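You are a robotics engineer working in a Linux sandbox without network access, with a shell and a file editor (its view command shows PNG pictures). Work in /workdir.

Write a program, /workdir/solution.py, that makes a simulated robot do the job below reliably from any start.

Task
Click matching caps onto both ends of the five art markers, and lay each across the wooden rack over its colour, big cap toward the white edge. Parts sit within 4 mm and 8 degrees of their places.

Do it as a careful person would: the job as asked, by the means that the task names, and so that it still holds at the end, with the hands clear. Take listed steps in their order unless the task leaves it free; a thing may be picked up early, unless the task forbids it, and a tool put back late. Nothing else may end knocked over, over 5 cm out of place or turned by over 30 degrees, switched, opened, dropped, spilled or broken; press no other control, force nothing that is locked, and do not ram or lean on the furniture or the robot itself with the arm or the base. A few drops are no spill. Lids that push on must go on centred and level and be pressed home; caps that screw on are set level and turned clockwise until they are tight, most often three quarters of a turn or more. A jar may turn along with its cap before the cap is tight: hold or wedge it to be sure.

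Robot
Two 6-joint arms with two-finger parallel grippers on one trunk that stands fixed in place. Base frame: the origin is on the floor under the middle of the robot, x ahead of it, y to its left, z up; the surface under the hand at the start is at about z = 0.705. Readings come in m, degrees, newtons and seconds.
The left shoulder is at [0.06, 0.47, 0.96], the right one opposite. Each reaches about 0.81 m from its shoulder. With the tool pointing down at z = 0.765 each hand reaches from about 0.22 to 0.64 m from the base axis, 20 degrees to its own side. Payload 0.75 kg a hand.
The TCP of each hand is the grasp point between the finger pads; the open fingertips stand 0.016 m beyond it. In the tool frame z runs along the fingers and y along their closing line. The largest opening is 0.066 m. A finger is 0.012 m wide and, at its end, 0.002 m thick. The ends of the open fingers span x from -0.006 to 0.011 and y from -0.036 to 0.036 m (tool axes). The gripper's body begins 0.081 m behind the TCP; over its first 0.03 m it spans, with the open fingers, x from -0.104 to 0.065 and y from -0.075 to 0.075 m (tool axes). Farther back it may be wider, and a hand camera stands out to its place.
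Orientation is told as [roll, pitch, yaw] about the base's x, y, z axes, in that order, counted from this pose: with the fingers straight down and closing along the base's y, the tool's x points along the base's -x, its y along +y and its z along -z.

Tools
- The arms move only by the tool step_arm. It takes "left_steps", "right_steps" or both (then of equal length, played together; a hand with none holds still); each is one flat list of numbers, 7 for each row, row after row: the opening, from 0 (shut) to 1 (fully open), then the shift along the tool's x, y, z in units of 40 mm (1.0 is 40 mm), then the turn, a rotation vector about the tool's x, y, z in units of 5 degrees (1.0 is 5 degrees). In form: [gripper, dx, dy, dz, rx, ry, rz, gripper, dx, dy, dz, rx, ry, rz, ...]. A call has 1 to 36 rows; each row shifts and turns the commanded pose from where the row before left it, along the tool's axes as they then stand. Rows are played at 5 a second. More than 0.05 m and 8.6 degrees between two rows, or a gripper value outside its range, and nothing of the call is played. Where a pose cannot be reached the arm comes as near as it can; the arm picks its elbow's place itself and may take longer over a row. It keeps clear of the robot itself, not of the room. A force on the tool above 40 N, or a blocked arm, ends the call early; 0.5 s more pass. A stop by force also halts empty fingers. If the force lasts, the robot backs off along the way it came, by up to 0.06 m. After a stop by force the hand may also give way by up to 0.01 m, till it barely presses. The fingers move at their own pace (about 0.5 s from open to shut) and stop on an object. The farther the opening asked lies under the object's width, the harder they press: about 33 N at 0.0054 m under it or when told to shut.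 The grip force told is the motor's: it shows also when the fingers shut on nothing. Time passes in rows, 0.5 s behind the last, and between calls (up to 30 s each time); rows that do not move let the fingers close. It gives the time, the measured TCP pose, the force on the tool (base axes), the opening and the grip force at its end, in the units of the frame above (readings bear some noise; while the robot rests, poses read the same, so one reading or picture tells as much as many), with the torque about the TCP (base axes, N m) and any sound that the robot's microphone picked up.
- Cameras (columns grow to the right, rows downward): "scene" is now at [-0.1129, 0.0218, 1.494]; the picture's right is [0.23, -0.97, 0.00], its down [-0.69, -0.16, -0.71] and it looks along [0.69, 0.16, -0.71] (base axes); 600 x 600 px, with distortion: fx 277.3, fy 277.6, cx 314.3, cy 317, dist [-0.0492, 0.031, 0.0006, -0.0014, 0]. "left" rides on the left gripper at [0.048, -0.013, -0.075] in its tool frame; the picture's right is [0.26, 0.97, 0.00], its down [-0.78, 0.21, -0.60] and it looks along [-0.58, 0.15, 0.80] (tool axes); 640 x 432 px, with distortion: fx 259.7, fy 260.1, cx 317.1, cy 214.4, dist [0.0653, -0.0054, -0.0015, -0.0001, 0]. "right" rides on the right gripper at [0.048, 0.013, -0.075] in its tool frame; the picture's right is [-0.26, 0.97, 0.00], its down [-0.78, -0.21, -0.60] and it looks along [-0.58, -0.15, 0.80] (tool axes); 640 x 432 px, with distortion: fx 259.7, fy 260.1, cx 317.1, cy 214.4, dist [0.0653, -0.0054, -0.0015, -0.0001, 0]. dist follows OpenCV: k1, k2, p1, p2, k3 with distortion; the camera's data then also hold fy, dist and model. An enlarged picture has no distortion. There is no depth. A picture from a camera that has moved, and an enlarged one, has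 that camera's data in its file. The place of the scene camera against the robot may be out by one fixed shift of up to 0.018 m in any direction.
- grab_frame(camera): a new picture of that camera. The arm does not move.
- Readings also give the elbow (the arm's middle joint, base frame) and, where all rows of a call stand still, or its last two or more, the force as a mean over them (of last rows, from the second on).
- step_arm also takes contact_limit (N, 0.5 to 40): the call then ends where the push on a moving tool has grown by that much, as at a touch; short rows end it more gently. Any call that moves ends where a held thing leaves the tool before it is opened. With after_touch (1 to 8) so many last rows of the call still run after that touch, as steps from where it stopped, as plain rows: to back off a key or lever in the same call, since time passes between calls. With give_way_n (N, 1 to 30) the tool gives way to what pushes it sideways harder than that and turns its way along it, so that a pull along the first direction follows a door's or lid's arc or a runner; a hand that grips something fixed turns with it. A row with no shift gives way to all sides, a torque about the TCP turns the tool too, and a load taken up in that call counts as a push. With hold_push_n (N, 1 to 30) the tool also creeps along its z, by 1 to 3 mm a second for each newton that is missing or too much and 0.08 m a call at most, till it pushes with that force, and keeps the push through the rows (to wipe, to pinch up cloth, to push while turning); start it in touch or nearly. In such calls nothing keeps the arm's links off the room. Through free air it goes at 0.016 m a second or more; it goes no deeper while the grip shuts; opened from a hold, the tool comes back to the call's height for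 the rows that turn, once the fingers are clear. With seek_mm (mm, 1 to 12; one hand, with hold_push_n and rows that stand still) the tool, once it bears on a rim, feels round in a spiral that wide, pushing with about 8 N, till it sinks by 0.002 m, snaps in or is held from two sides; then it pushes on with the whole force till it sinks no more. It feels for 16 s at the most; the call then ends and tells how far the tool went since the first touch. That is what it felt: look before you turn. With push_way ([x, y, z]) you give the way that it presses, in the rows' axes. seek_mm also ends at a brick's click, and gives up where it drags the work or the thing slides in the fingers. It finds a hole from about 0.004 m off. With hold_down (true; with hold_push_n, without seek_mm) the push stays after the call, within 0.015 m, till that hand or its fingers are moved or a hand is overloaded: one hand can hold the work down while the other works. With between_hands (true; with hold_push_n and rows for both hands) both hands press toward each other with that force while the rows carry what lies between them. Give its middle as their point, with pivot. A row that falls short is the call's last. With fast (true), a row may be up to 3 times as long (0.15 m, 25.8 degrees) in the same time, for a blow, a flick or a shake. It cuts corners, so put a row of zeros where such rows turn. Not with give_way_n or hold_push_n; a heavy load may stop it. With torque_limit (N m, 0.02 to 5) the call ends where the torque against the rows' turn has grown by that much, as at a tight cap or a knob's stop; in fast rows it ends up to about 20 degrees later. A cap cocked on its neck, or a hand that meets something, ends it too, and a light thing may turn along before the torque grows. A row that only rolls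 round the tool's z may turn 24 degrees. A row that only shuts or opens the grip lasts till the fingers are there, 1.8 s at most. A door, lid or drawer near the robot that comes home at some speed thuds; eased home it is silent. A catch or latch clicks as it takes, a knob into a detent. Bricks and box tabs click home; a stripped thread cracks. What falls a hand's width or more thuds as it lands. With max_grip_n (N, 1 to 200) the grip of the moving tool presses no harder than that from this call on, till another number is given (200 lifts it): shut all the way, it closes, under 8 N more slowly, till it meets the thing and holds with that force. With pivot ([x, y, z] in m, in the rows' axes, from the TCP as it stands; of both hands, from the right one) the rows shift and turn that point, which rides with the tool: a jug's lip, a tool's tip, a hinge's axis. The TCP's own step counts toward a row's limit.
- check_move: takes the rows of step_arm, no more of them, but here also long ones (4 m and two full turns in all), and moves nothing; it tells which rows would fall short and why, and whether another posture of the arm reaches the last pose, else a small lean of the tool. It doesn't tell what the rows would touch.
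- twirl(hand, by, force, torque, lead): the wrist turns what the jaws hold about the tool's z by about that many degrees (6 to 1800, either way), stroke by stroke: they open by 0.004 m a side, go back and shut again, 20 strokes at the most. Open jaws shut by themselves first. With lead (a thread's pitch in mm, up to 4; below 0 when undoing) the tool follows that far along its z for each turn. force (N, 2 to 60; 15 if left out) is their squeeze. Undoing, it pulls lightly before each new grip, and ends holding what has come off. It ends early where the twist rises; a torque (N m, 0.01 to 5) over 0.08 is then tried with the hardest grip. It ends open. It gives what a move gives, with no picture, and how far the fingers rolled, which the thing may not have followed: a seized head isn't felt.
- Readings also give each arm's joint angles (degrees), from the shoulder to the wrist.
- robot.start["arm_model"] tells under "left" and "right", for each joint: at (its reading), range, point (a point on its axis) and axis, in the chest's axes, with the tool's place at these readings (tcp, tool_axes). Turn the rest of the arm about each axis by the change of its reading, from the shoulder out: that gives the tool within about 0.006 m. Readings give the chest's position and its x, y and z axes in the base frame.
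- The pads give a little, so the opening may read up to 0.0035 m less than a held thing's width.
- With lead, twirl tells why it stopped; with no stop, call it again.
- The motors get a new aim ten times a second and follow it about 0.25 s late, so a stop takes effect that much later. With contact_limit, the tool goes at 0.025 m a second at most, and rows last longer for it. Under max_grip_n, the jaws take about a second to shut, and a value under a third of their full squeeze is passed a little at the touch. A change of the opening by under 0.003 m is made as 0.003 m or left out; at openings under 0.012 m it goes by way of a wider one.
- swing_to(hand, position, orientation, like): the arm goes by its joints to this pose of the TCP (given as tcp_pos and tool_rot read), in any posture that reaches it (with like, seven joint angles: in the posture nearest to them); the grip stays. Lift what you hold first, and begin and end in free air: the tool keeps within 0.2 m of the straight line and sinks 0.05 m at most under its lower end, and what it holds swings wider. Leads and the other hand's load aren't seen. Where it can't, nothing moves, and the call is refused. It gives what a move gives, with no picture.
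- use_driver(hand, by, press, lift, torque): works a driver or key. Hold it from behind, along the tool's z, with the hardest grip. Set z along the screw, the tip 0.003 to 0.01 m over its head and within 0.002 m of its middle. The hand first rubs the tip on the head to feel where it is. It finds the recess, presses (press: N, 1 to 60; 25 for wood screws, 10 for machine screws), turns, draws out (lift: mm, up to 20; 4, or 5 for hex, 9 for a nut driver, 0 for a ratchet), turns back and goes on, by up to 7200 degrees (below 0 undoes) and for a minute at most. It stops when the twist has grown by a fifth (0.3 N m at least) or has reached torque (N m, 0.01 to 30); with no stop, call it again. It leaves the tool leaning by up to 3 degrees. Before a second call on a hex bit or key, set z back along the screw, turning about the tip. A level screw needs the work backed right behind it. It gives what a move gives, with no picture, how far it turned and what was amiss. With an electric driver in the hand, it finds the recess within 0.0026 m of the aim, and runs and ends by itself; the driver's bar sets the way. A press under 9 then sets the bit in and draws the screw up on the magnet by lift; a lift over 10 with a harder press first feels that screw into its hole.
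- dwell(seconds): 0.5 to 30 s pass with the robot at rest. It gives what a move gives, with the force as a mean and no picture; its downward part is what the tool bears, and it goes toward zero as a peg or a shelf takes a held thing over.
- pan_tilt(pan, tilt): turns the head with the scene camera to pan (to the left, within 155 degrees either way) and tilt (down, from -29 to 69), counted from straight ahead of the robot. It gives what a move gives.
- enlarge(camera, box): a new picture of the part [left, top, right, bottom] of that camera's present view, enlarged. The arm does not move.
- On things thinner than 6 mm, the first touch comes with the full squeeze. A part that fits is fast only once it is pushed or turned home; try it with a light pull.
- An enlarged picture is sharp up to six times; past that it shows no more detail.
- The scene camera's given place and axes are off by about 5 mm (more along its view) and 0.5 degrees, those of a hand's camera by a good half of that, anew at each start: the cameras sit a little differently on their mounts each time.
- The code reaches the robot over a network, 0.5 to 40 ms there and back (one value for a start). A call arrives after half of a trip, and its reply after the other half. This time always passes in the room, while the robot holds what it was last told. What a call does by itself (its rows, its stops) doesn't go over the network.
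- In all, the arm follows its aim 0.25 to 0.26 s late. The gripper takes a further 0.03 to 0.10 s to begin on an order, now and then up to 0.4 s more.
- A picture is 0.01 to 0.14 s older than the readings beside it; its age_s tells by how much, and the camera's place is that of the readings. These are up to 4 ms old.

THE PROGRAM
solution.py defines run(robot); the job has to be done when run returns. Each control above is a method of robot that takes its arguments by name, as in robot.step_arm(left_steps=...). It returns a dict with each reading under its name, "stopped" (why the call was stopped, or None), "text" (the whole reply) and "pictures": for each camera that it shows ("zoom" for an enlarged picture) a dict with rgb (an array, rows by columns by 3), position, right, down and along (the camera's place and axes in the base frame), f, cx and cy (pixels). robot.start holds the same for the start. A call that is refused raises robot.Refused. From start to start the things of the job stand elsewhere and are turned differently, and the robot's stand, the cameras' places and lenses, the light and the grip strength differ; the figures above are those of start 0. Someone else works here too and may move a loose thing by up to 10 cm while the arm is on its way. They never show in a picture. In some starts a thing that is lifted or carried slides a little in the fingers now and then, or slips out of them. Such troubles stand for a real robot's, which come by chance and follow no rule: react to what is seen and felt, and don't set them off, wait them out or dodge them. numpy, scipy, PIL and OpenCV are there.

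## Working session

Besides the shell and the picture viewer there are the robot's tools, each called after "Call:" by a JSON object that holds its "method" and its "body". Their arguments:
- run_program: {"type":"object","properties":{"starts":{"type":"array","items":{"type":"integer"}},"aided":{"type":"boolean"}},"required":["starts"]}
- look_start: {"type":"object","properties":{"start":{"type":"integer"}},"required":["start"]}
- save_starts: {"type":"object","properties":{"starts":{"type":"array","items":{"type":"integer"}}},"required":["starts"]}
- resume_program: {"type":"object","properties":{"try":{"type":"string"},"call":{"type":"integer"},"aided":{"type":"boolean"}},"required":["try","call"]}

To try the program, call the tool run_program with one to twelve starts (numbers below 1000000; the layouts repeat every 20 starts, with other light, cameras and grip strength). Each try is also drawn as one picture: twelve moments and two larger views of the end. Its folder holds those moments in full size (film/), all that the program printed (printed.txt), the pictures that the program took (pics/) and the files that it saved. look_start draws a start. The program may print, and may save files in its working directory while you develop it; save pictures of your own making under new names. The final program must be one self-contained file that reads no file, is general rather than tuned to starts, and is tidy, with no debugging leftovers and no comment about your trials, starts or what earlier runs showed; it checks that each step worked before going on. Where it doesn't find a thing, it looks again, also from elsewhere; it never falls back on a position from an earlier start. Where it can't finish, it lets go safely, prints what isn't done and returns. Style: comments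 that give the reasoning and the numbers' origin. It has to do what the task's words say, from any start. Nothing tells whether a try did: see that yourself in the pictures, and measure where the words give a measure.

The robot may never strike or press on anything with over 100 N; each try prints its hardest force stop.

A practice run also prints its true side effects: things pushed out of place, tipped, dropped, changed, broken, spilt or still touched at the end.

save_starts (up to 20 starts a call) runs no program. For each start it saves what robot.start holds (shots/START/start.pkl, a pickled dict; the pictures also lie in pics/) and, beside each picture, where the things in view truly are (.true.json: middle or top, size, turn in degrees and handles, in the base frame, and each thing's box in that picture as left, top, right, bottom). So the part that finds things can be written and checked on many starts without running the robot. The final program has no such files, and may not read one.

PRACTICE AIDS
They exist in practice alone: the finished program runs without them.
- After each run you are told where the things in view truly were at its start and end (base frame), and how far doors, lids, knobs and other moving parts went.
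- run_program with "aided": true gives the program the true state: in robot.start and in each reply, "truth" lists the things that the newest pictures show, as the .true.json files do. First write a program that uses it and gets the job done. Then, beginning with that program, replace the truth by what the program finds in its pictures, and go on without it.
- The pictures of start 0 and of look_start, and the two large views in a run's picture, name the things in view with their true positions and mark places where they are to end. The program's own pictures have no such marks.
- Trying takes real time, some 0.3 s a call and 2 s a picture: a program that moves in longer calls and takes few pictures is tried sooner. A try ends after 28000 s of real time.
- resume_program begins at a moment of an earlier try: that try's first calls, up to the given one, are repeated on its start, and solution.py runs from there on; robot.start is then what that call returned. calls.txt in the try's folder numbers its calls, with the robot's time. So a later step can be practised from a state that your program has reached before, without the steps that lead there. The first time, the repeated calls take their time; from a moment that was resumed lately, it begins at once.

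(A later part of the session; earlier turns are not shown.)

```bash
cd /workdir; ls -R runs/003_start0 | head -60; cat runs/003_start0/calls.txt; sed 's/.truth.: \[.*\]/TRUTH/' runs/003_start0/printed.txt | cut -c1-900 | grep -v -E '^(right_|chest|head)' | tail -n +2
```

```text
runs/003_start0:
calls.txt
film
film.png
pics
printed.txt
solution.py

runs/003_start0/film:
00_0s.png
01_0s.png
02_0s.png
03_0s.png
04_0s.png
05_0s.png
06_2s.png
07_2s.png
08_2s.png
09_2s.png
10_2s.png
11_2s.png

runs/003_start0/pics:
000_left.json
000_left.png
000_right.json
000_right.png
000_scene.json
000_scene.png
001_zoom.json
001_zoom.png
002_zoom.json
002_zoom.png
003_zoom.json
003_zoom.png
004_zoom.json
004_zoom.png
005_zoom.json
005_zoom.png
006_zoom.json
006_zoom.png
008_left.json
008_left.png
1 0.1 s enlarge
2 0.1 s enlarge
3 0.1 s enlarge
4 0.2 s enlarge
5 0.2 s enlarge
6 0.2 s enlarge
7 1.4 s step_arm
8 1.4 s grab_frame
9 1.4 s check_move
10 2.4 s dwell
5.96 times; it has an f, cx and cy of its own
{'position': array([-0.1129,  0.0218,  1.494 ]), 'right': array([ 0.226 , -0.9741,  0.    ]), 'down': array([-0.6876, -0.1595, -0.7084]), 'along': array([ 0.69  ,  0.1601, -0.7059]), 'f': 1651.5, 'cx': 445.3, 'cy': -17.7, 'age_s': 0.05} (600, 600, 3)
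3.70 times; it has an f, cx and cy of its own
{'position': array([0.2839, 0.1148, 1.0644]), 'right': array([-0.2553,  0.9668,  0.0116]), 'down': array([0.7803, 0.1989, 0.593 ]), 'along': array([ 0.571 ,  0.1604, -0.8052]), 'f': 961.8, 'cx': -123.1, 'cy': 486.1, 'age_s': 0.045} (435, 640, 3)
clock: 1.4
left_tcp_pos: [0.3305, 0.1292, 0.8786]
left_tool_rot: [0.0, -0.1, 0.1]
left_contact_force: [2.2, -1.0, 5.1]
left_ft_torque: [0.2, 0.14, 0.0]
left_gripper_width: 0.066
left_grip_force: 0.2
left_joint angles: [51.6, 22.1, 0.0, 95.1, 0.0, 62.8, 51.6]
left_elbow: [0.1652, 0.338, 1.2159]
left joints allow a turn about the tool's z of: [220.0, -120.0]
dict_keys(['stopped', 'text', 'clock', 'left_tcp_pos', 'left_tool_rot', 'left_contact_force', 'left_ft_torque', 'left_gripper_width', 'left_grip_force', 'left_joint angles', 'left_elbow', 'right_tcp_pos', 'right_tool_rot', 'right_contact_force', 'right_ft_torque', 'right_gripper_width', 'right_grip_force', 'right_joint angles', 'right_elbow', "left joints allow a turn about the tool's z of", 'chest position', 'chest axes', 'head pan, tilt', 'truth', 'pictures']) dict_keys([])
taken
dict_keys(['stopped', 'text', 'taken', 'truth', 'pictures']) dict_keys(['left'])
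{'stopped': None, 'text': 'every row is in reach', 'every row is in reach': '', TRUTH, 'pictures': {}}
clock: 2.4
left_tcp_pos: [0.3303, 0.1294, 0.877]
left_tool_rot: [0.0, -0.1, 0.1]
left_contact_force: [1.0, -1.0, 5.1]
left_mean force: [1.79, -1.38, 4.81]
left_ft_torque: [0.25, 0.13, -0.03]
left_gripper_width: 0.066
left_grip_force: 0.1
left_joint angles: [51.6, 22.2, 0.0, 95.3, 0.0, 62.5, 51.6]
left_elbow: [0.1651, 0.3381, 1.2149]
dict_keys(['stopped', 'text', 'clock', 'left_tcp_pos', 'left_tool_rot', 'left_contact_force', 'left_mean force', 'left_ft_torque', 'left_gripper_width', 'left_grip_force', 'left_joint angles', 'left_elbow', 'right_tcp_pos', 'right_tool_rot', 'right_contact_force', 'right_mean force', 'right_ft_torque', 'right_gripper_width', 'right_grip_force', 'right_joint angles', 'right_elbow', 'chest position', 'chest axes', 'head pan, tilt', 'truth', 'pictures']) dict_keys([])
['Refused', '__class__', '__copy__', '__deepcopy__', '__delattr__', '__dict__', '__dir__', '__doc__', '__eq__', '__firstlineno__', '__format__', '__ge__', '__getattr__', '__getattribute__', '__getstate__', '__gt__', '__hash__', '__init__', '__init_subclass__', '__le__', '__lt__', '__module__', '__ne__', '__new__', '__reduce__', '__reduce_ex__', '__repr__', '__setattr__', '__sizeof__', '__static_attributes__', '__str__', '__subclasshook__', '__weakref__', '_answer', '_n', 'start']
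```

View /workdir/runs/003_start0/film.png

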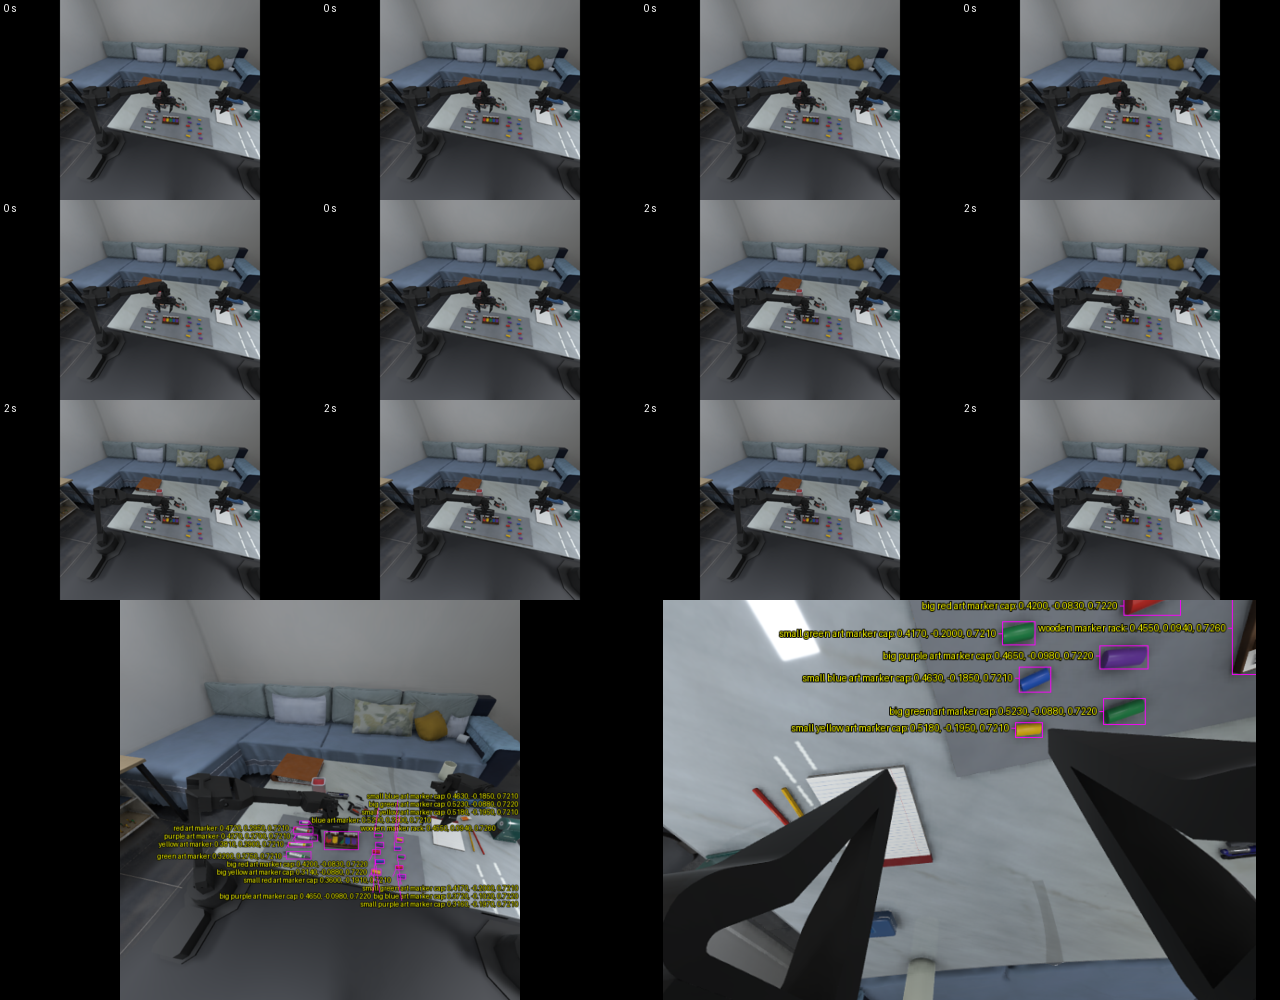

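```bash
cd /workdir; cat > mont.py <<'E'
import sys,cv2,numpy as np
# mont.py out cols scale files...
out=sys.argv[1]; cols=int(sys.argv[2]); sc=float(sys.argv[3]); fs=sys.argv[4:]
ims=[]
for f in fs:
    im=cv2.imread(f); im=cv2.resize(im,None,fx=sc,fy=sc,interpolation=cv2.INTER_AREA if sc<1 else cv2.INTER_CUBIC)
    cv2.putText(im,f.split('/')[-1][:-4],(3,14),0,0.5,(0,255,255),1); ims.append(im)
h=max(i.shape[0] for i in ims); w=max(i.shape[1] for i in ims)
rows=(len(ims)+cols-1)//cols
M=np.zeros((rows*h,cols*w,3),np.uint8)
for k,i in enumerate(ims): M[k//cols*h:k//cols*h+i.shape[0],k%cols*w:k%cols*w+i.shape[1]]=i
cv2.imwrite(out,M)
E
P=runs/003_start0/pics; python3 mont.py m.png 2 1 $P/00[1-6]_zoom.png
```

```text
(no output)
```

View /workdir/m.png

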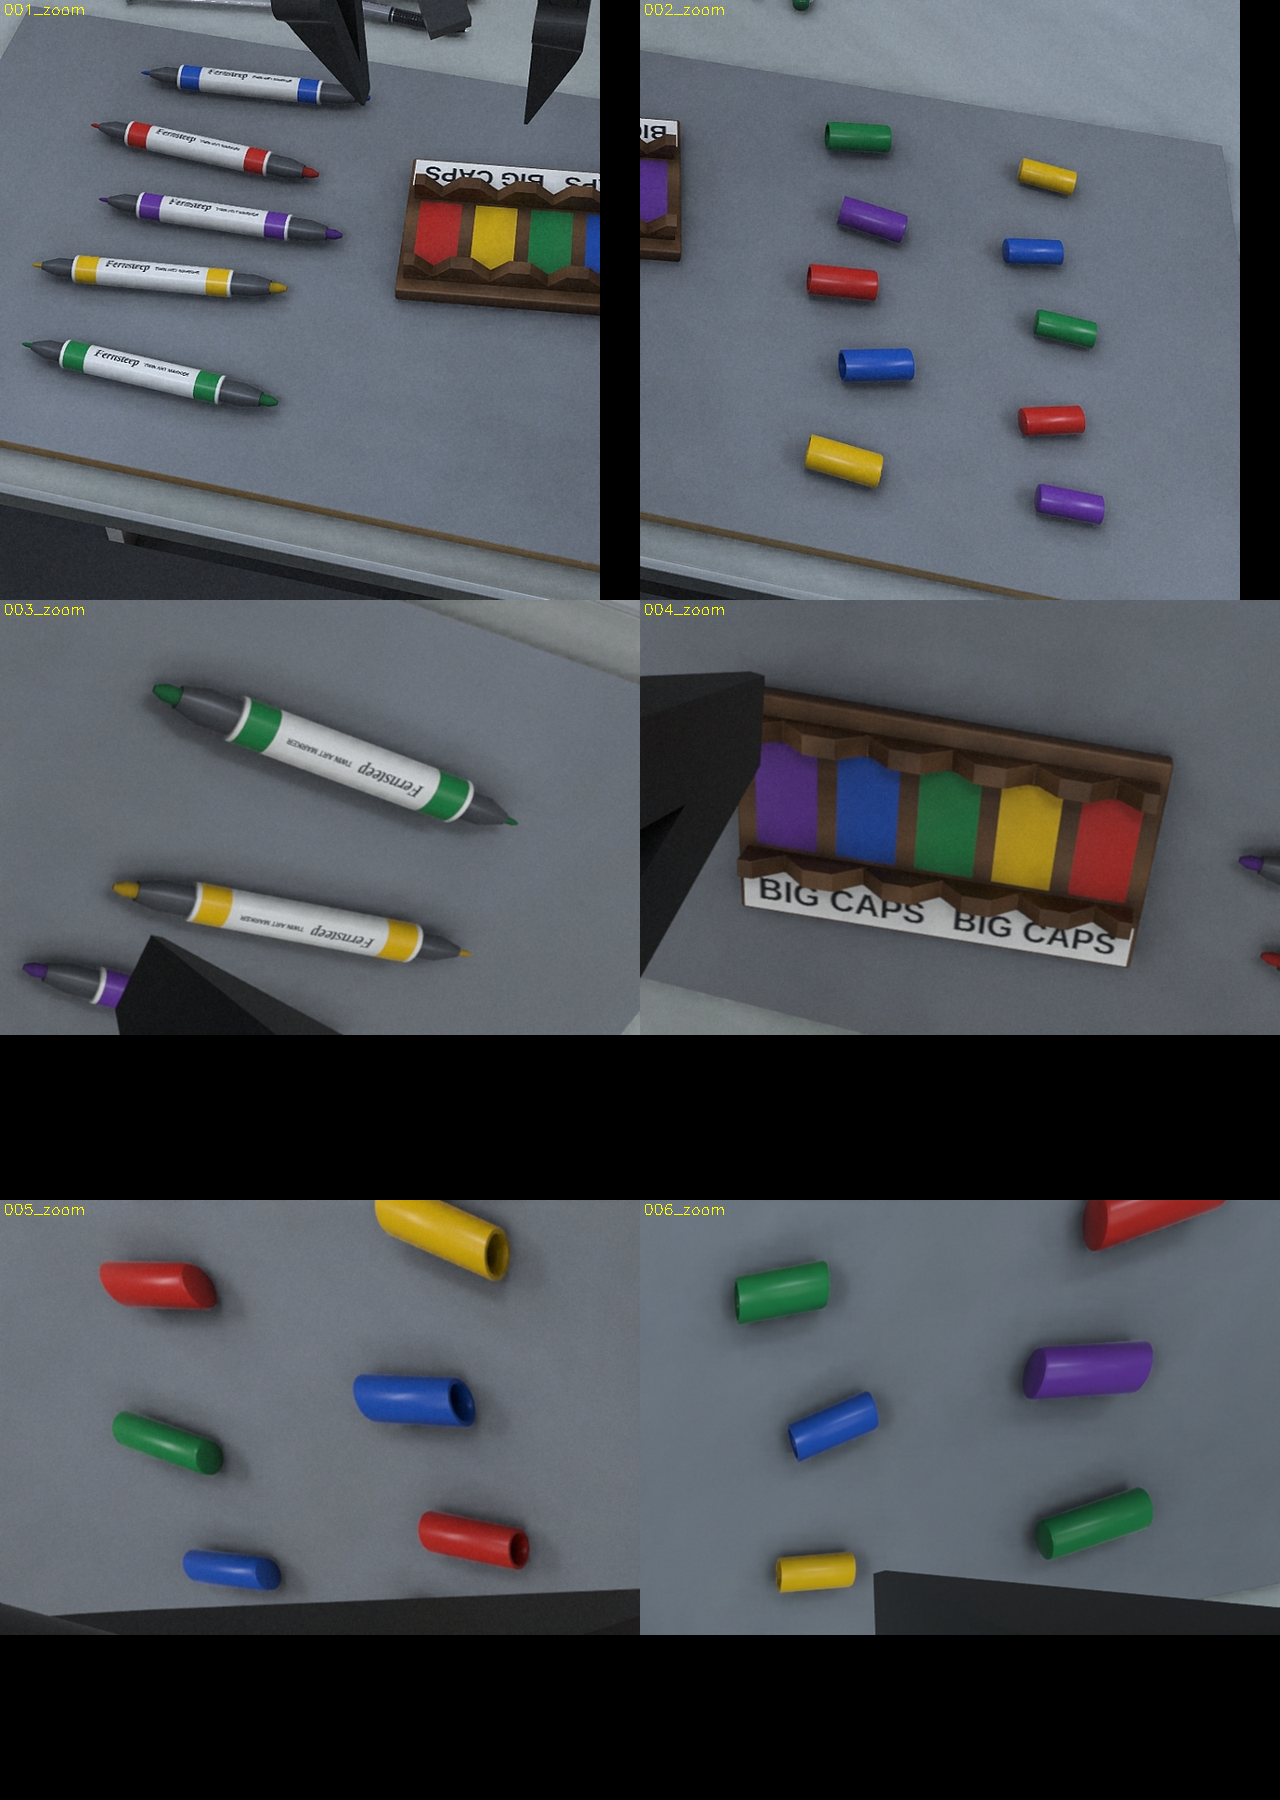

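```bash
cd /workdir; cat > devtest.py <<'E'
X=1
E
cat > solution.py <<'E'
import numpy as np, pickle, os, sys, time
def run(robot):
    print(os.getcwd(), os.listdir('.'), sys.path)
    try:
        sys.path.insert(0,'/workdir'); import devtest; print('import ok')
    except Exception as e: print('import fail',e)
    def show(tag,r):
        print(tag,r['clock'],r['left_tcp_pos'],r['left_tool_rot'],r['left_joint angles'],r['left_contact_force'],r['stopped'])
    show('start',robot.start)
    robot.enlarge(camera='scene', box=[260,235,370,345])
    robot.enlarge(camera='scene', box=[460,240,600,380])
    def mv(d,n=1,rot=(0,0,0),still=0):
        row=[1]+[x/40/n for x in d]+[x/5/n for x in rot]
        r=robot.step_arm(left_steps=row*n+[1,0,0,0,0,0,0]*still); show(f'{d} {rot}',r)
    mv((0,0,0))
    for i in range(8): mv((0,0,2))
    for i in range(3): mv((0,0,0))
    for i in range(12): mv((0,0,-2))
    for i in range(6): mv((0,2,0))
    for i in range(10): mv((0,-2,0))
    mv((0,0,60),3)
    show('dwell',robot.dwell(seconds=1))
    show('dwell',robot.dwell(seconds=3))
    show('dwell',robot.dwell(seconds=10))
    mv((0,0,0),18,(0,0,90))
    robot.enlarge(camera='scene', box=[260,245,370,355])
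    robot.grab_frame(camera='right')
    r=robot.step_arm(left_steps=[0,0,0,0,0,0,0]*2); print(r['text'])
    robot.grab_frame(camera='left')
E
```

```text
(no output)
```

Call:
{"method": "run_program", "body": {"starts": [0], "aided": true}}

```text
start 0: the program ran to its end; ended at 51 s after 51 calls; force stops 0; side effects: none; picture: runs/004_start0/film.png
truly, at the start (base frame, m): wooden marker rack middle [0.455, 0.094, 0.726], turned 7.0 degrees; red art marker middle [0.472, 0.295, 0.721], turned 92.0 degrees; yellow art marker middle [0.381, 0.29, 0.721], turned 101.0 degrees; green art marker middle [0.32, 0.275, 0.721], turned 93.0 degrees; blue art marker middle [0.529, 0.28, 0.721], turned 99.0 degrees; purple art marker middle [0.427, 0.27, 0.721], turned 97.0 degrees; big red art marker cap middle [0.42, -0.083, 0.722], turned 101.0 degrees; small red art marker cap middle [0.36, -0.191, 0.721], turned 105.0 degrees; big yellow art marker cap middle [0.314, -0.088, 0.722], turned 90.0 degrees; small yellow art marker cap middle [0.518, -0.195, 0.721], turned 82.0 degrees; big green art marker cap middle [0.523, -0.088, 0.722], turned 105.0 degrees; small green art marker cap middle [0.417, -0.2, 0.721], turned 86.0 degrees; big blue art marker cap middle [0.372, -0.102, 0.722], turned 111.0 degrees; small blue art marker cap middle [0.463, -0.185, 0.721], turned 100.0 degrees; big purple art marker cap middle [0.465, -0.098, 0.722], turned 86.0 degrees; small purple art marker cap middle [0.316, -0.197, 0.721], turned 90.0 degrees
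truly, at the end (base frame, m): wooden marker rack middle [0.455, 0.094, 0.726], turned 7.0 degrees; red art marker middle [0.472, 0.295, 0.721], turned 92.0 degrees; yellow art marker middle [0.381, 0.29, 0.721], turned 101.0 degrees; green art marker middle [0.32, 0.275, 0.721], turned 93.0 degrees; blue art marker middle [0.529, 0.28, 0.721], turned 99.0 degrees; purple art marker middle [0.427, 0.27, 0.721], turned 97.0 degrees; big red art marker cap middle [0.42, -0.083, 0.722], turned 101.0 degrees; small red art marker cap middle [0.36, -0.191, 0.721], turned 105.0 degrees; big yellow art marker cap middle [0.314, -0.088, 0.722], turned 90.0 degrees; small yellow art marker cap middle [0.518, -0.195, 0.721], turned 82.0 degrees; big green art marker cap middle [0.523, -0.088, 0.722], turned 105.0 degrees; small green art marker cap middle [0.417, -0.2, 0.721], turned 86.0 degrees; big blue art marker cap middle [0.372, -0.102, 0.722], turned 111.0 degrees; small blue art marker cap middle [0.463, -0.185, 0.721], turned 100.0 degrees; big purple art marker cap middle [0.465, -0.098, 0.722], turned 86.0 degrees; small purple art marker cap middle [0.316, -0.197, 0.721], turned 90.0 degrees
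992] [1.2, 1.0, 0.0] [51.0, 15.7, 0.0, 82.1, 0.0, 83.8, 50.9] [-2.9, 4.8, -7.5] None
(0, -2, 0) (0, 0, 0) 24.5 [0.3301, 0.1342, 0.9932] [1.1, 0.9, -0.1] [51.2, 15.7, 0.0, 81.9, 0.0, 83.8, 51.0] [-4.3, 6.7, -7.1] None
(0, -2, 0) (0, 0, 0) 25.2 [0.3297, 0.1324, 0.9957] [0.8, 0.7, -0.1] [51.4, 15.7, 0.0, 81.4, 0.0, 84.0, 51.2] [-5.4, 9.0, -6.6] None
(0, -2, 0) (0, 0, 0) 26.0 [0.3307, 0.1302, 0.9988] [0.5, 0.4, -0.1] [51.5, 15.7, 0.0, 80.8, 0.0, 84.2, 51.4] [-8.2, 10.5, -5.3] None
(0, -2, 0) (0, 0, 0) 26.7 [0.3297, 0.1289, 0.9995] [0.4, 0.3, -0.1] [51.7, 15.7, 0.0, 80.7, 0.0, 84.2, 51.5] [-9.0, 12.9, -5.2] None
(0, -2, 0) (0, 0, 0) 27.4 [0.3303, 0.1267, 1.0009] [0.3, 0.2, -0.1] [51.8, 16.0, 0.0, 80.0, 0.0, 84.4, 51.6] [-8.7, 13.0, -5.4] None
(0, -2, 0) (0, 0, 0) 28.1 [0.3296, 0.1246, 1.0004] [0.4, 0.3, -0.1] [52.0, 16.3, 0.0, 79.7, 0.0, 84.5, 51.9] [-8.3, 13.2, -5.6] None
(0, -2, 0) (0, 0, 0) 28.8 [0.33, 0.1216, 0.9997] [0.3, 0.3, -0.1] [52.2, 16.8, 0.0, 79.0, 0.0, 84.6, 52.0] [-9.7, 12.7, -6.1] None
(0, 0, 60) (0, 0, 0) 29.9 [0.33, 0.1188, 0.9459] [0.0, 0.0, -0.1] [52.4, 18.9, 0.0, 86.4, 0.0, 74.7, 52.3] [1.6, -1.4, 5.4] None
dwell 31.5 [0.3298, 0.1188, 0.9449] [0.0, 0.0, -0.1] [52.5, 18.9, 0.0, 86.5, 0.0, 74.6, 52.3] [1.7, -2.3, 4.7] None
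dwell 35.0 [0.3294, 0.119, 0.944] [0.1, 0.1, -0.2] [52.5, 19.0, 0.0, 86.7, 0.0, 74.5, 52.3] [0.8, 0.6, 4.2] None
dwell 45.5 [0.3286, 0.1194, 0.9419] [0.3, 0.2, -0.2] [52.6, 19.1, 0.0, 86.8, 0.0, 74.5, 52.3] [-1.2, 2.1, 2.2] None
(0, 0, 0) (0, 0, 90) 49.6 [0.329, 0.1195, 0.9405] [-0.3, 0.1, -90.1] [52.4, 19.1, 0.0, 87.1, 0.1, 74.1, -37.7] [-1.3, 0.8, 3.0] None
clock: 51.0
left_tcp_pos: [0.3299, 0.1201, 0.9403]
left_tool_rot: [-0.1, 0.3, -90.3]
left_contact_force: [-5.4, 7.7, -1.4]
left_mean force: [-4.24, 6.12, -0.29]
left_ft_torque: [-0.3, -0.11, -0.01]
left_gripper_width: 0.0
left_grip_force: 25.5
left_joint angles: [52.4, 19.2, 0.0, 87.0, -0.1, 74.1, -37.9]
left_elbow: [0.154, 0.3469, 1.224]
right_tcp_pos: [0.4434, -0.2596, 0.9499]
right_tool_rot: [-0.3, 0.6, 0.0]
right_contact_force: [-0.6, -0.3, -0.5]
right_mean force: [-0.27, -0.1, -0.03]
right_ft_torque: [-0.04, -0.03, -0.01]
right_gripper_width: 0.066
right_grip_force: 0.0
right_joint angles: [28.7, 18.1, 0.0, 86.8, 0.1, 75.8, 28.7]
right_elbow: [0.1909, -0.3981, 1.2271]
left joints allow a turn about the tool's z of: [130.0, -210.0]
chest position: [-0.0001, 0.0002, 0.9601]
chest axes: [[1.0, 0.0, 0.0], [0.0, 1.0, 0.0], [0.0, 0.0, 1.0]]
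head pan, tilt: [13.1, 44.9]
```

```bash
cd /workdir; R=$(ls -d runs/* | tail -1); cat $R/printed.txt; ls $R/pics; python3 mont.py m.png 3 0.8 $(ls $R/pics/*.png | tail -5)
```

```text
import ok
start 0.0 [0.3302, 0.128, 0.9895] [0.5, 0.5, -0.1] [51.7, 16.3, 0.0, 81.8, 0.1, 82.7, 51.5] [0.5, 0.1, 0.1] None
(0, 0, 0) (0, 0, 0) 0.8 [0.3302, 0.128, 0.9896] [0.5, 0.5, -0.1] [51.7, 16.3, 0.0, 81.8, 0.1, 82.7, 51.5] [-1.8, 2.5, -2.9] None
(0, 0, 2) (0, 0, 0) 1.6 [0.3302, 0.1281, 0.9896] [0.6, 0.5, -0.1] [51.7, 16.3, 0.0, 81.8, 0.1, 82.7, 51.5] [2.1, -2.7, 2.3] None
(0, 0, 2) (0, 0, 0) 2.3 [0.3304, 0.1277, 0.989] [0.4, 0.3, -0.1] [51.7, 16.3, 0.0, 81.9, 0.1, 82.4, 51.5] [4.0, -5.0, 5.7] None
(0, 0, 2) (0, 0, 0) 3.0 [0.3305, 0.1278, 0.9872] [0.4, 0.3, -0.1] [51.7, 16.3, 0.0, 82.2, 0.1, 82.0, 51.5] [5.1, -4.8, 5.3] None
(0, 0, 2) (0, 0, 0) 3.7 [0.3308, 0.1273, 0.9869] [0.2, 0.2, -0.1] [51.7, 16.3, 0.0, 82.3, 0.1, 81.8, 51.5] [3.3, -3.9, 5.3] None
(0, 0, 2) (0, 0, 0) 4.4 [0.3304, 0.1277, 0.9849] [0.3, 0.2, -0.1] [51.7, 16.3, 0.0, 82.7, 0.1, 81.4, 51.5] [3.0, -4.4, 5.3] None
(0, 0, 2) (0, 0, 0) 5.1 [0.3308, 0.1276, 0.9836] [0.2, 0.2, -0.1] [51.7, 16.3, 0.0, 82.9, 0.1, 81.1, 51.5] [3.0, -3.8, 4.8] None
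(0, 0, 2) (0, 0, 0) 5.9 [0.3308, 0.1272, 0.9829] [0.1, 0.1, -0.1] [51.7, 16.3, 0.0, 83.0, 0.1, 80.8, 51.6] [2.5, -2.6, 5.3] None
(0, 0, 2) (0, 0, 0) 6.6 [0.3312, 0.1272, 0.9812] [0.0, 0.0, -0.1] [51.7, 16.3, 0.0, 83.4, 0.1, 80.3, 51.6] [2.2, -1.3, 5.8] None
(0, 0, 0) (0, 0, 0) 7.3 [0.3311, 0.1272, 0.981] [0.0, 0.0, -0.1] [51.7, 16.3, 0.0, 83.4, 0.1, 80.3, 51.6] [2.0, -1.8, 4.7] None
(0, 0, 0) (0, 0, 0) 8.0 [0.331, 0.1273, 0.9808] [0.0, 0.0, -0.1] [51.7, 16.3, 0.0, 83.4, 0.1, 80.3, 51.6] [0.9, -0.9, 5.1] None
(0, 0, 0) (0, 0, 0) 8.7 [0.3309, 0.1271, 0.9804] [0.0, 0.0, -0.1] [51.7, 16.3, 0.0, 83.5, 0.1, 80.3, 51.6] [1.1, -1.1, 4.6] None
(0, 0, -2) (0, 0, 0) 9.4 [0.3308, 0.1271, 0.9803] [0.0, 0.1, -0.1] [51.7, 16.3, 0.0, 83.5, 0.1, 80.3, 51.6] [0.6, -0.8, 3.3] None
(0, 0, -2) (0, 0, 0) 10.2 [0.3297, 0.1283, 0.9804] [0.4, 0.3, -0.1] [51.7, 16.3, 0.0, 83.5, 0.1, 80.7, 51.6] [-7.5, 9.1, -3.4] None
(0, 0, -2) (0, 0, 0) 10.9 [0.3295, 0.1285, 0.9805] [0.4, 0.4, -0.1] [51.7, 16.3, 0.0, 83.5, 0.1, 80.8, 51.6] [-1.8, 3.0, -2.3] None
(0, 0, -2) (0, 0, 0) 11.6 [0.3287, 0.1296, 0.9804] [0.7, 0.6, -0.1] [51.7, 16.3, 0.0, 83.4, 0.1, 81.2, 51.6] [-5.9, 7.1, -5.1] None
(0, 0, -2) (0, 0, 0) 12.3 [0.3291, 0.1292, 0.9827] [0.7, 0.6, -0.1] [51.7, 16.3, 0.0, 83.0, 0.1, 81.6, 51.6] [-7.3, 9.8, -5.1] None
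(0, 0, -2) (0, 0, 0) 13.0 [0.3288, 0.1294, 0.9829] [0.8, 0.7, -0.1] [51.7, 16.4, 0.0, 83.0, 0.1, 81.8, 51.6] [-6.8, 7.9, -5.2] None
(0, 0, -2) (0, 0, 0) 13.8 [0.3288, 0.1295, 0.984] [0.9, 0.7, -0.1] [51.7, 16.4, 0.0, 82.7, 0.0, 82.1, 51.6] [-5.9, 7.3, -6.3] None
(0, 0, -2) (0, 0, 0) 14.5 [0.3294, 0.1287, 0.9871] [0.8, 0.6, -0.1] [51.7, 16.4, 0.0, 82.1, 0.0, 82.5, 51.6] [-6.9, 8.6, -5.6] None
(0, 0, -2) (0, 0, 0) 15.2 [0.3292, 0.1288, 0.9889] [0.9, 0.7, -0.1] [51.7, 16.4, 0.0, 81.8, 0.0, 83.0, 51.6] [-6.4, 7.6, -5.4] None
(0, 0, -2) (0, 0, 0) 15.9 [0.3295, 0.1286, 0.9914] [0.9, 0.7, -0.1] [51.7, 16.4, 0.0, 81.3, 0.0, 83.5, 51.6] [-5.9, 7.3, -6.8] None
(0, 0, -2) (0, 0, 0) 16.6 [0.3293, 0.1285, 0.9923] [0.9, 0.8, -0.1] [51.7, 16.4, 0.0, 81.1, 0.0, 83.8, 51.5] [-5.6, 7.8, -6.7] None
(0, 0, -2) (0, 0, 0) 17.3 [0.3295, 0.1286, 0.994] [1.0, 0.8, -0.1] [51.7, 16.4, 0.0, 80.8, 0.0, 84.1, 51.5] [-5.0, 8.5, -5.3] None
(0, 2, 0) (0, 0, 0) 18.1 [0.3295, 0.1285, 0.9941] [1.0, 0.8, -0.1] [51.7, 16.4, 0.0, 80.8, 0.0, 84.1, 51.6] [2.2, -4.6, 0.8] None
(0, 2, 0) (0, 0, 0) 18.8 [0.3302, 0.1297, 0.9932] [1.1, 0.9, 0.0] [51.5, 16.3, 0.0, 81.0, 0.0, 84.0, 51.5] [8.1, -10.3, 3.3] None
(0, 2, 0) (0, 0, 0) 19.5 [0.3301, 0.1312, 0.9918] [1.3, 1.0, 0.0] [51.4, 16.3, 0.0, 81.3, 0.0, 84.0, 51.4] [8.6, -12.1, 2.6] None
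(0, 2, 0) (0, 0, 0) 20.2 [0.3296, 0.1336, 0.9896] [1.5, 1.2, 0.0] [51.3, 16.2, 0.0, 81.8, 0.0, 83.9, 51.2] [10.5, -15.0, 2.3] None
(0, 2, 0) (0, 0, 0) 20.9 [0.3292, 0.1356, 0.9901] [1.5, 1.2, 0.0] [51.1, 15.9, 0.0, 82.3, 0.0, 83.8, 51.1] [10.5, -14.9, 3.6] None
(0, 2, 0) (0, 0, 0) 21.6 [0.3296, 0.1363, 0.99] [1.5, 1.2, 0.0] [51.0, 15.7, 0.0, 82.5, 0.0, 83.7, 51.0] [9.2, -13.2, 2.7] None
(0, -2, 0) (0, 0, 0) 22.4 [0.3296, 0.1363, 0.9901] [1.5, 1.2, 0.0] [51.0, 15.7, 0.0, 82.5, 0.0, 83.7, 51.0] [3.8, -5.6, -1.1] None
(0, -2, 0) (0, 0, 0) 23.1 [0.3297, 0.1363, 0.9903] [1.4, 1.2, 0.0] [51.0, 15.7, 0.0, 82.5, 0.0, 83.7, 51.0] [-1.2, 2.6, -4.7] None
(0, -2, 0) (0, 0, 0) 23.8 [0.3303, 0.1355, 0.992] [1.2, 1.0, 0.0] [51.0, 15.7, 0.0, 82.1, 0.0, 83.8, 50.9] [-2.9, 4.8, -7.5] None
(0, -2, 0) (0, 0, 0) 24.5 [0.3301, 0.1342, 0.9932] [1.1, 0.9, -0.1] [51.2, 15.7, 0.0, 81.9, 0.0, 83.8, 51.0] [-4.3, 6.7, -7.1] None
(0, -2, 0) (0, 0, 0) 25.2 [0.3297, 0.1324, 0.9957] [0.8, 0.7, -0.1] [51.4, 15.7, 0.0, 81.4, 0.0, 84.0, 51.2] [-5.4, 9.0, -6.6] None
(0, -2, 0) (0, 0, 0) 26.0 [0.3307, 0.1302, 0.9988] [0.5, 0.4, -0.1] [51.5, 15.7, 0.0, 80.8, 0.0, 84.2, 51.4] [-8.2, 10.5, -5.3] None
(0, -2, 0) (0, 0, 0) 26.7 [0.3297, 0.1289, 0.9995] [0.4, 0.3, -0.1] [51.7, 15.7, 0.0, 80.7, 0.0, 84.2, 51.5] [-9.0, 12.9, -5.2] None
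(0, -2, 0) (0, 0, 0) 27.4 [0.3303, 0.1267, 1.0009] [0.3, 0.2, -0.1] [51.8, 16.0, 0.0, 80.0, 0.0, 84.4, 51.6] [-8.7, 13.0, -5.4] None
(0, -2, 0) (0, 0, 0) 28.1 [0.3296, 0.1246, 1.0004] [0.4, 0.3, -0.1] [52.0, 16.3, 0.0, 79.7, 0.0, 84.5, 51.9] [-8.3, 13.2, -5.6] None
(0, -2, 0) (0, 0, 0) 28.8 [0.33, 0.1216, 0.9997] [0.3, 0.3, -0.1] [52.2, 16.8, 0.0, 79.0, 0.0, 84.6, 52.0] [-9.7, 12.7, -6.1] None
(0, 0, 60) (0, 0, 0) 29.9 [0.33, 0.1188, 0.9459] [0.0, 0.0, -0.1] [52.4, 18.9, 0.0, 86.4, 0.0, 74.7, 52.3] [1.6, -1.4, 5.4] None
dwell 31.5 [0.3298, 0.1188, 0.9449] [0.0, 0.0, -0.1] [52.5, 18.9, 0.0, 86.5, 0.0, 74.6, 52.3] [1.7, -2.3, 4.7] None
dwell 35.0 [0.3294, 0.119, 0.944] [0.1, 0.1, -0.2] [52.5, 19.0, 0.0, 86.7, 0.0, 74.5, 52.3] [0.8, 0.6, 4.2] None
dwell 45.5 [0.3286, 0.1194, 0.9419] [0.3, 0.2, -0.2] [52.6, 19.1, 0.0, 86.8, 0.0, 74.5, 52.3] [-1.2, 2.1, 2.2] None
(0, 0, 0) (0, 0, 90) 49.6 [0.329, 0.1195, 0.9405] [-0.3, 0.1, -90.1] [52.4, 19.1, 0.0, 87.1, 0.1, 74.1, -37.7] [-1.3, 0.8, 3.0] None
clock: 51.0
left_tcp_pos: [0.3299, 0.1201, 0.9403]
left_tool_rot: [-0.1, 0.3, -90.3]
left_contact_force: [-5.4, 7.7, -1.4]
left_mean force: [-4.24, 6.12, -0.29]
left_ft_torque: [-0.3, -0.11, -0.01]
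left_gripper_width: 0.0
left_grip_force: 25.5
left_joint angles: [52.4, 19.2, 0.0, 87.0, -0.1, 74.1, -37.9]
left_elbow: [0.154, 0.3469, 1.224]
right_tcp_pos: [0.4434, -0.2596, 0.9499]
right_tool_rot: [-0.3, 0.6, 0.0]
right_contact_force: [-0.6, -0.3, -0.5]
right_mean force: [-0.27, -0.1, -0.03]
right_ft_torque: [-0.04, -0.03, -0.01]
right_gripper_width: 0.066
right_grip_force: 0.0
right_joint angles: [28.7, 18.1, 0.0, 86.8, 0.1, 75.8, 28.7]
right_elbow: [0.1909, -0.3981, 1.2271]
left joints allow a turn about the tool's z of: [130.0, -210.0]
chest position: [-0.0001, 0.0002, 0.9601]
chest axes: [[1.0, 0.0, 0.0], [0.0, 1.0, 0.0], [0.0, 0.0, 1.0]]
head pan, tilt: [13.1, 44.9]
000_left.json
000_left.png
000_right.json
000_right.png
000_scene.json
000_scene.png
001_zoom.json
001_zoom.png
002_zoom.json
002_zoom.png
055_zoom.json
055_zoom.png
056_right.json
056_right.png
059_left.json
059_left.png
```

View /workdir/m.png

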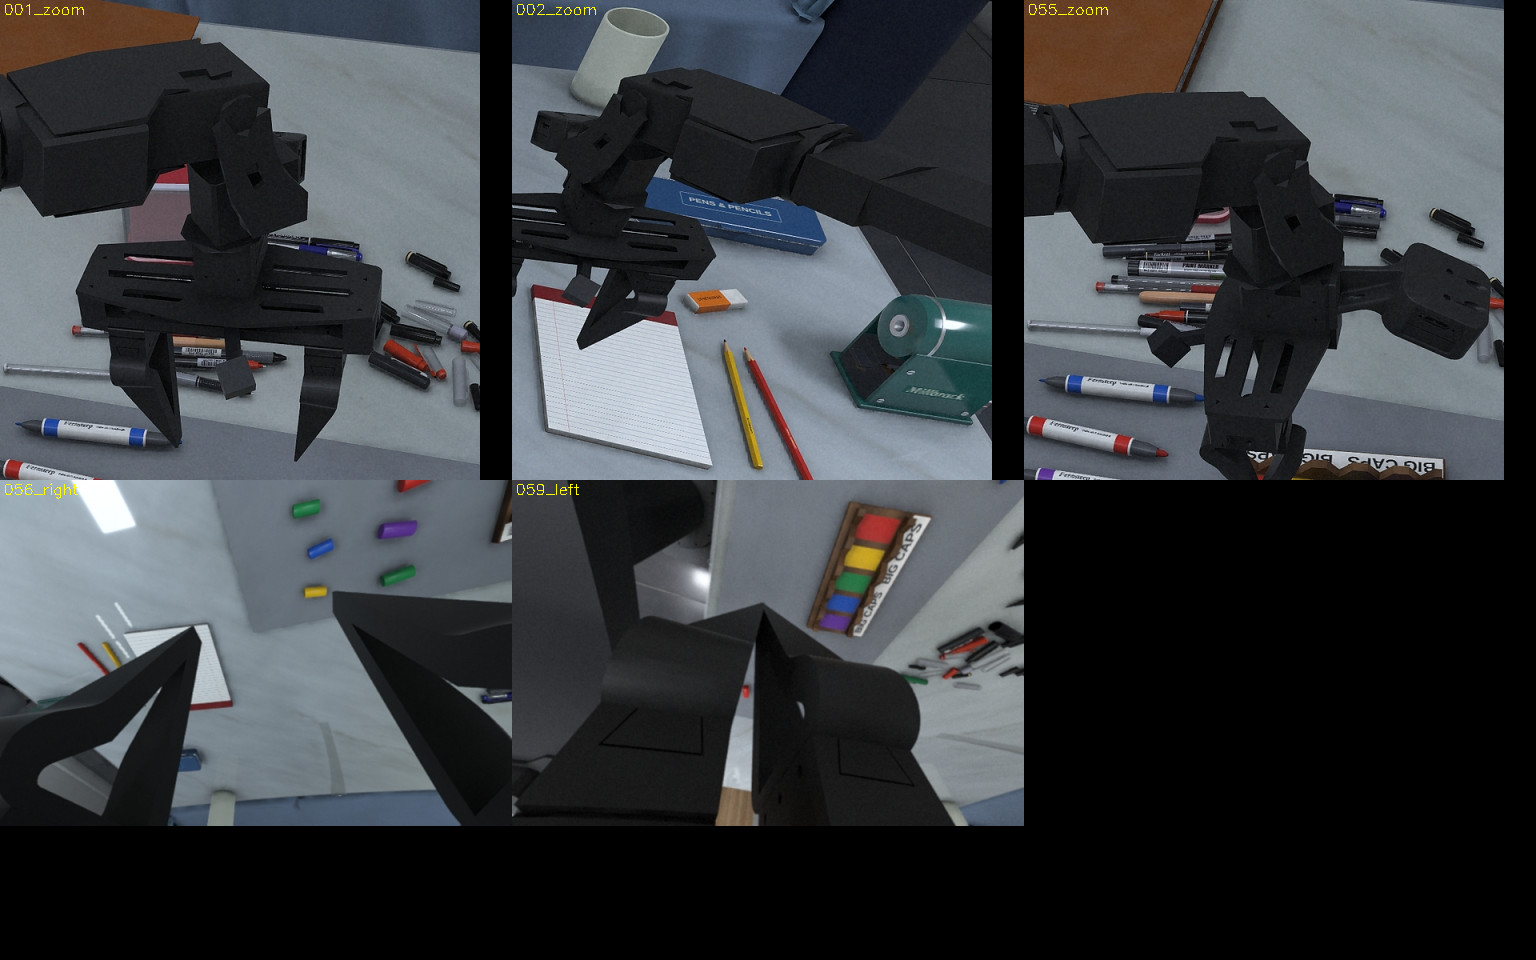

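```bash
cd /workdir; python3 mont.py m.png 5 0.5 $(for i in $(seq 0 19); do echo shots/$i/pics/000_left.png; done); python3 - <<'E'
import cv2,json,numpy as np
ims=[]
for s in range(20):
    im=cv2.imread(f'shots/{s}/pics/000_scene.png')
    T=json.load(open(f'shots/{s}/pics/000_scene.true.json'))['things']
    b=np.array([t['box'] for t in T]); cx=int((b[:,0].min()+b[:,2].max())/2); cy=int((b[:,1].min()+b[:,3].max())/2)
    c=im[cy-90:cy+70,cx-130:cx+130]; c=cv2.resize(c,None,fx=1.5,fy=1.5,interpolation=cv2.INTER_CUBIC)
    cv2.putText(c,str(s),(3,14),0,0.5,(0,255,255),1); ims.append(c)
cv2.imwrite('m2.png',np.vstack([np.hstack(ims[i*4:i*4+4]) for i in range(5)]))
E
```

```text
(no output)
```

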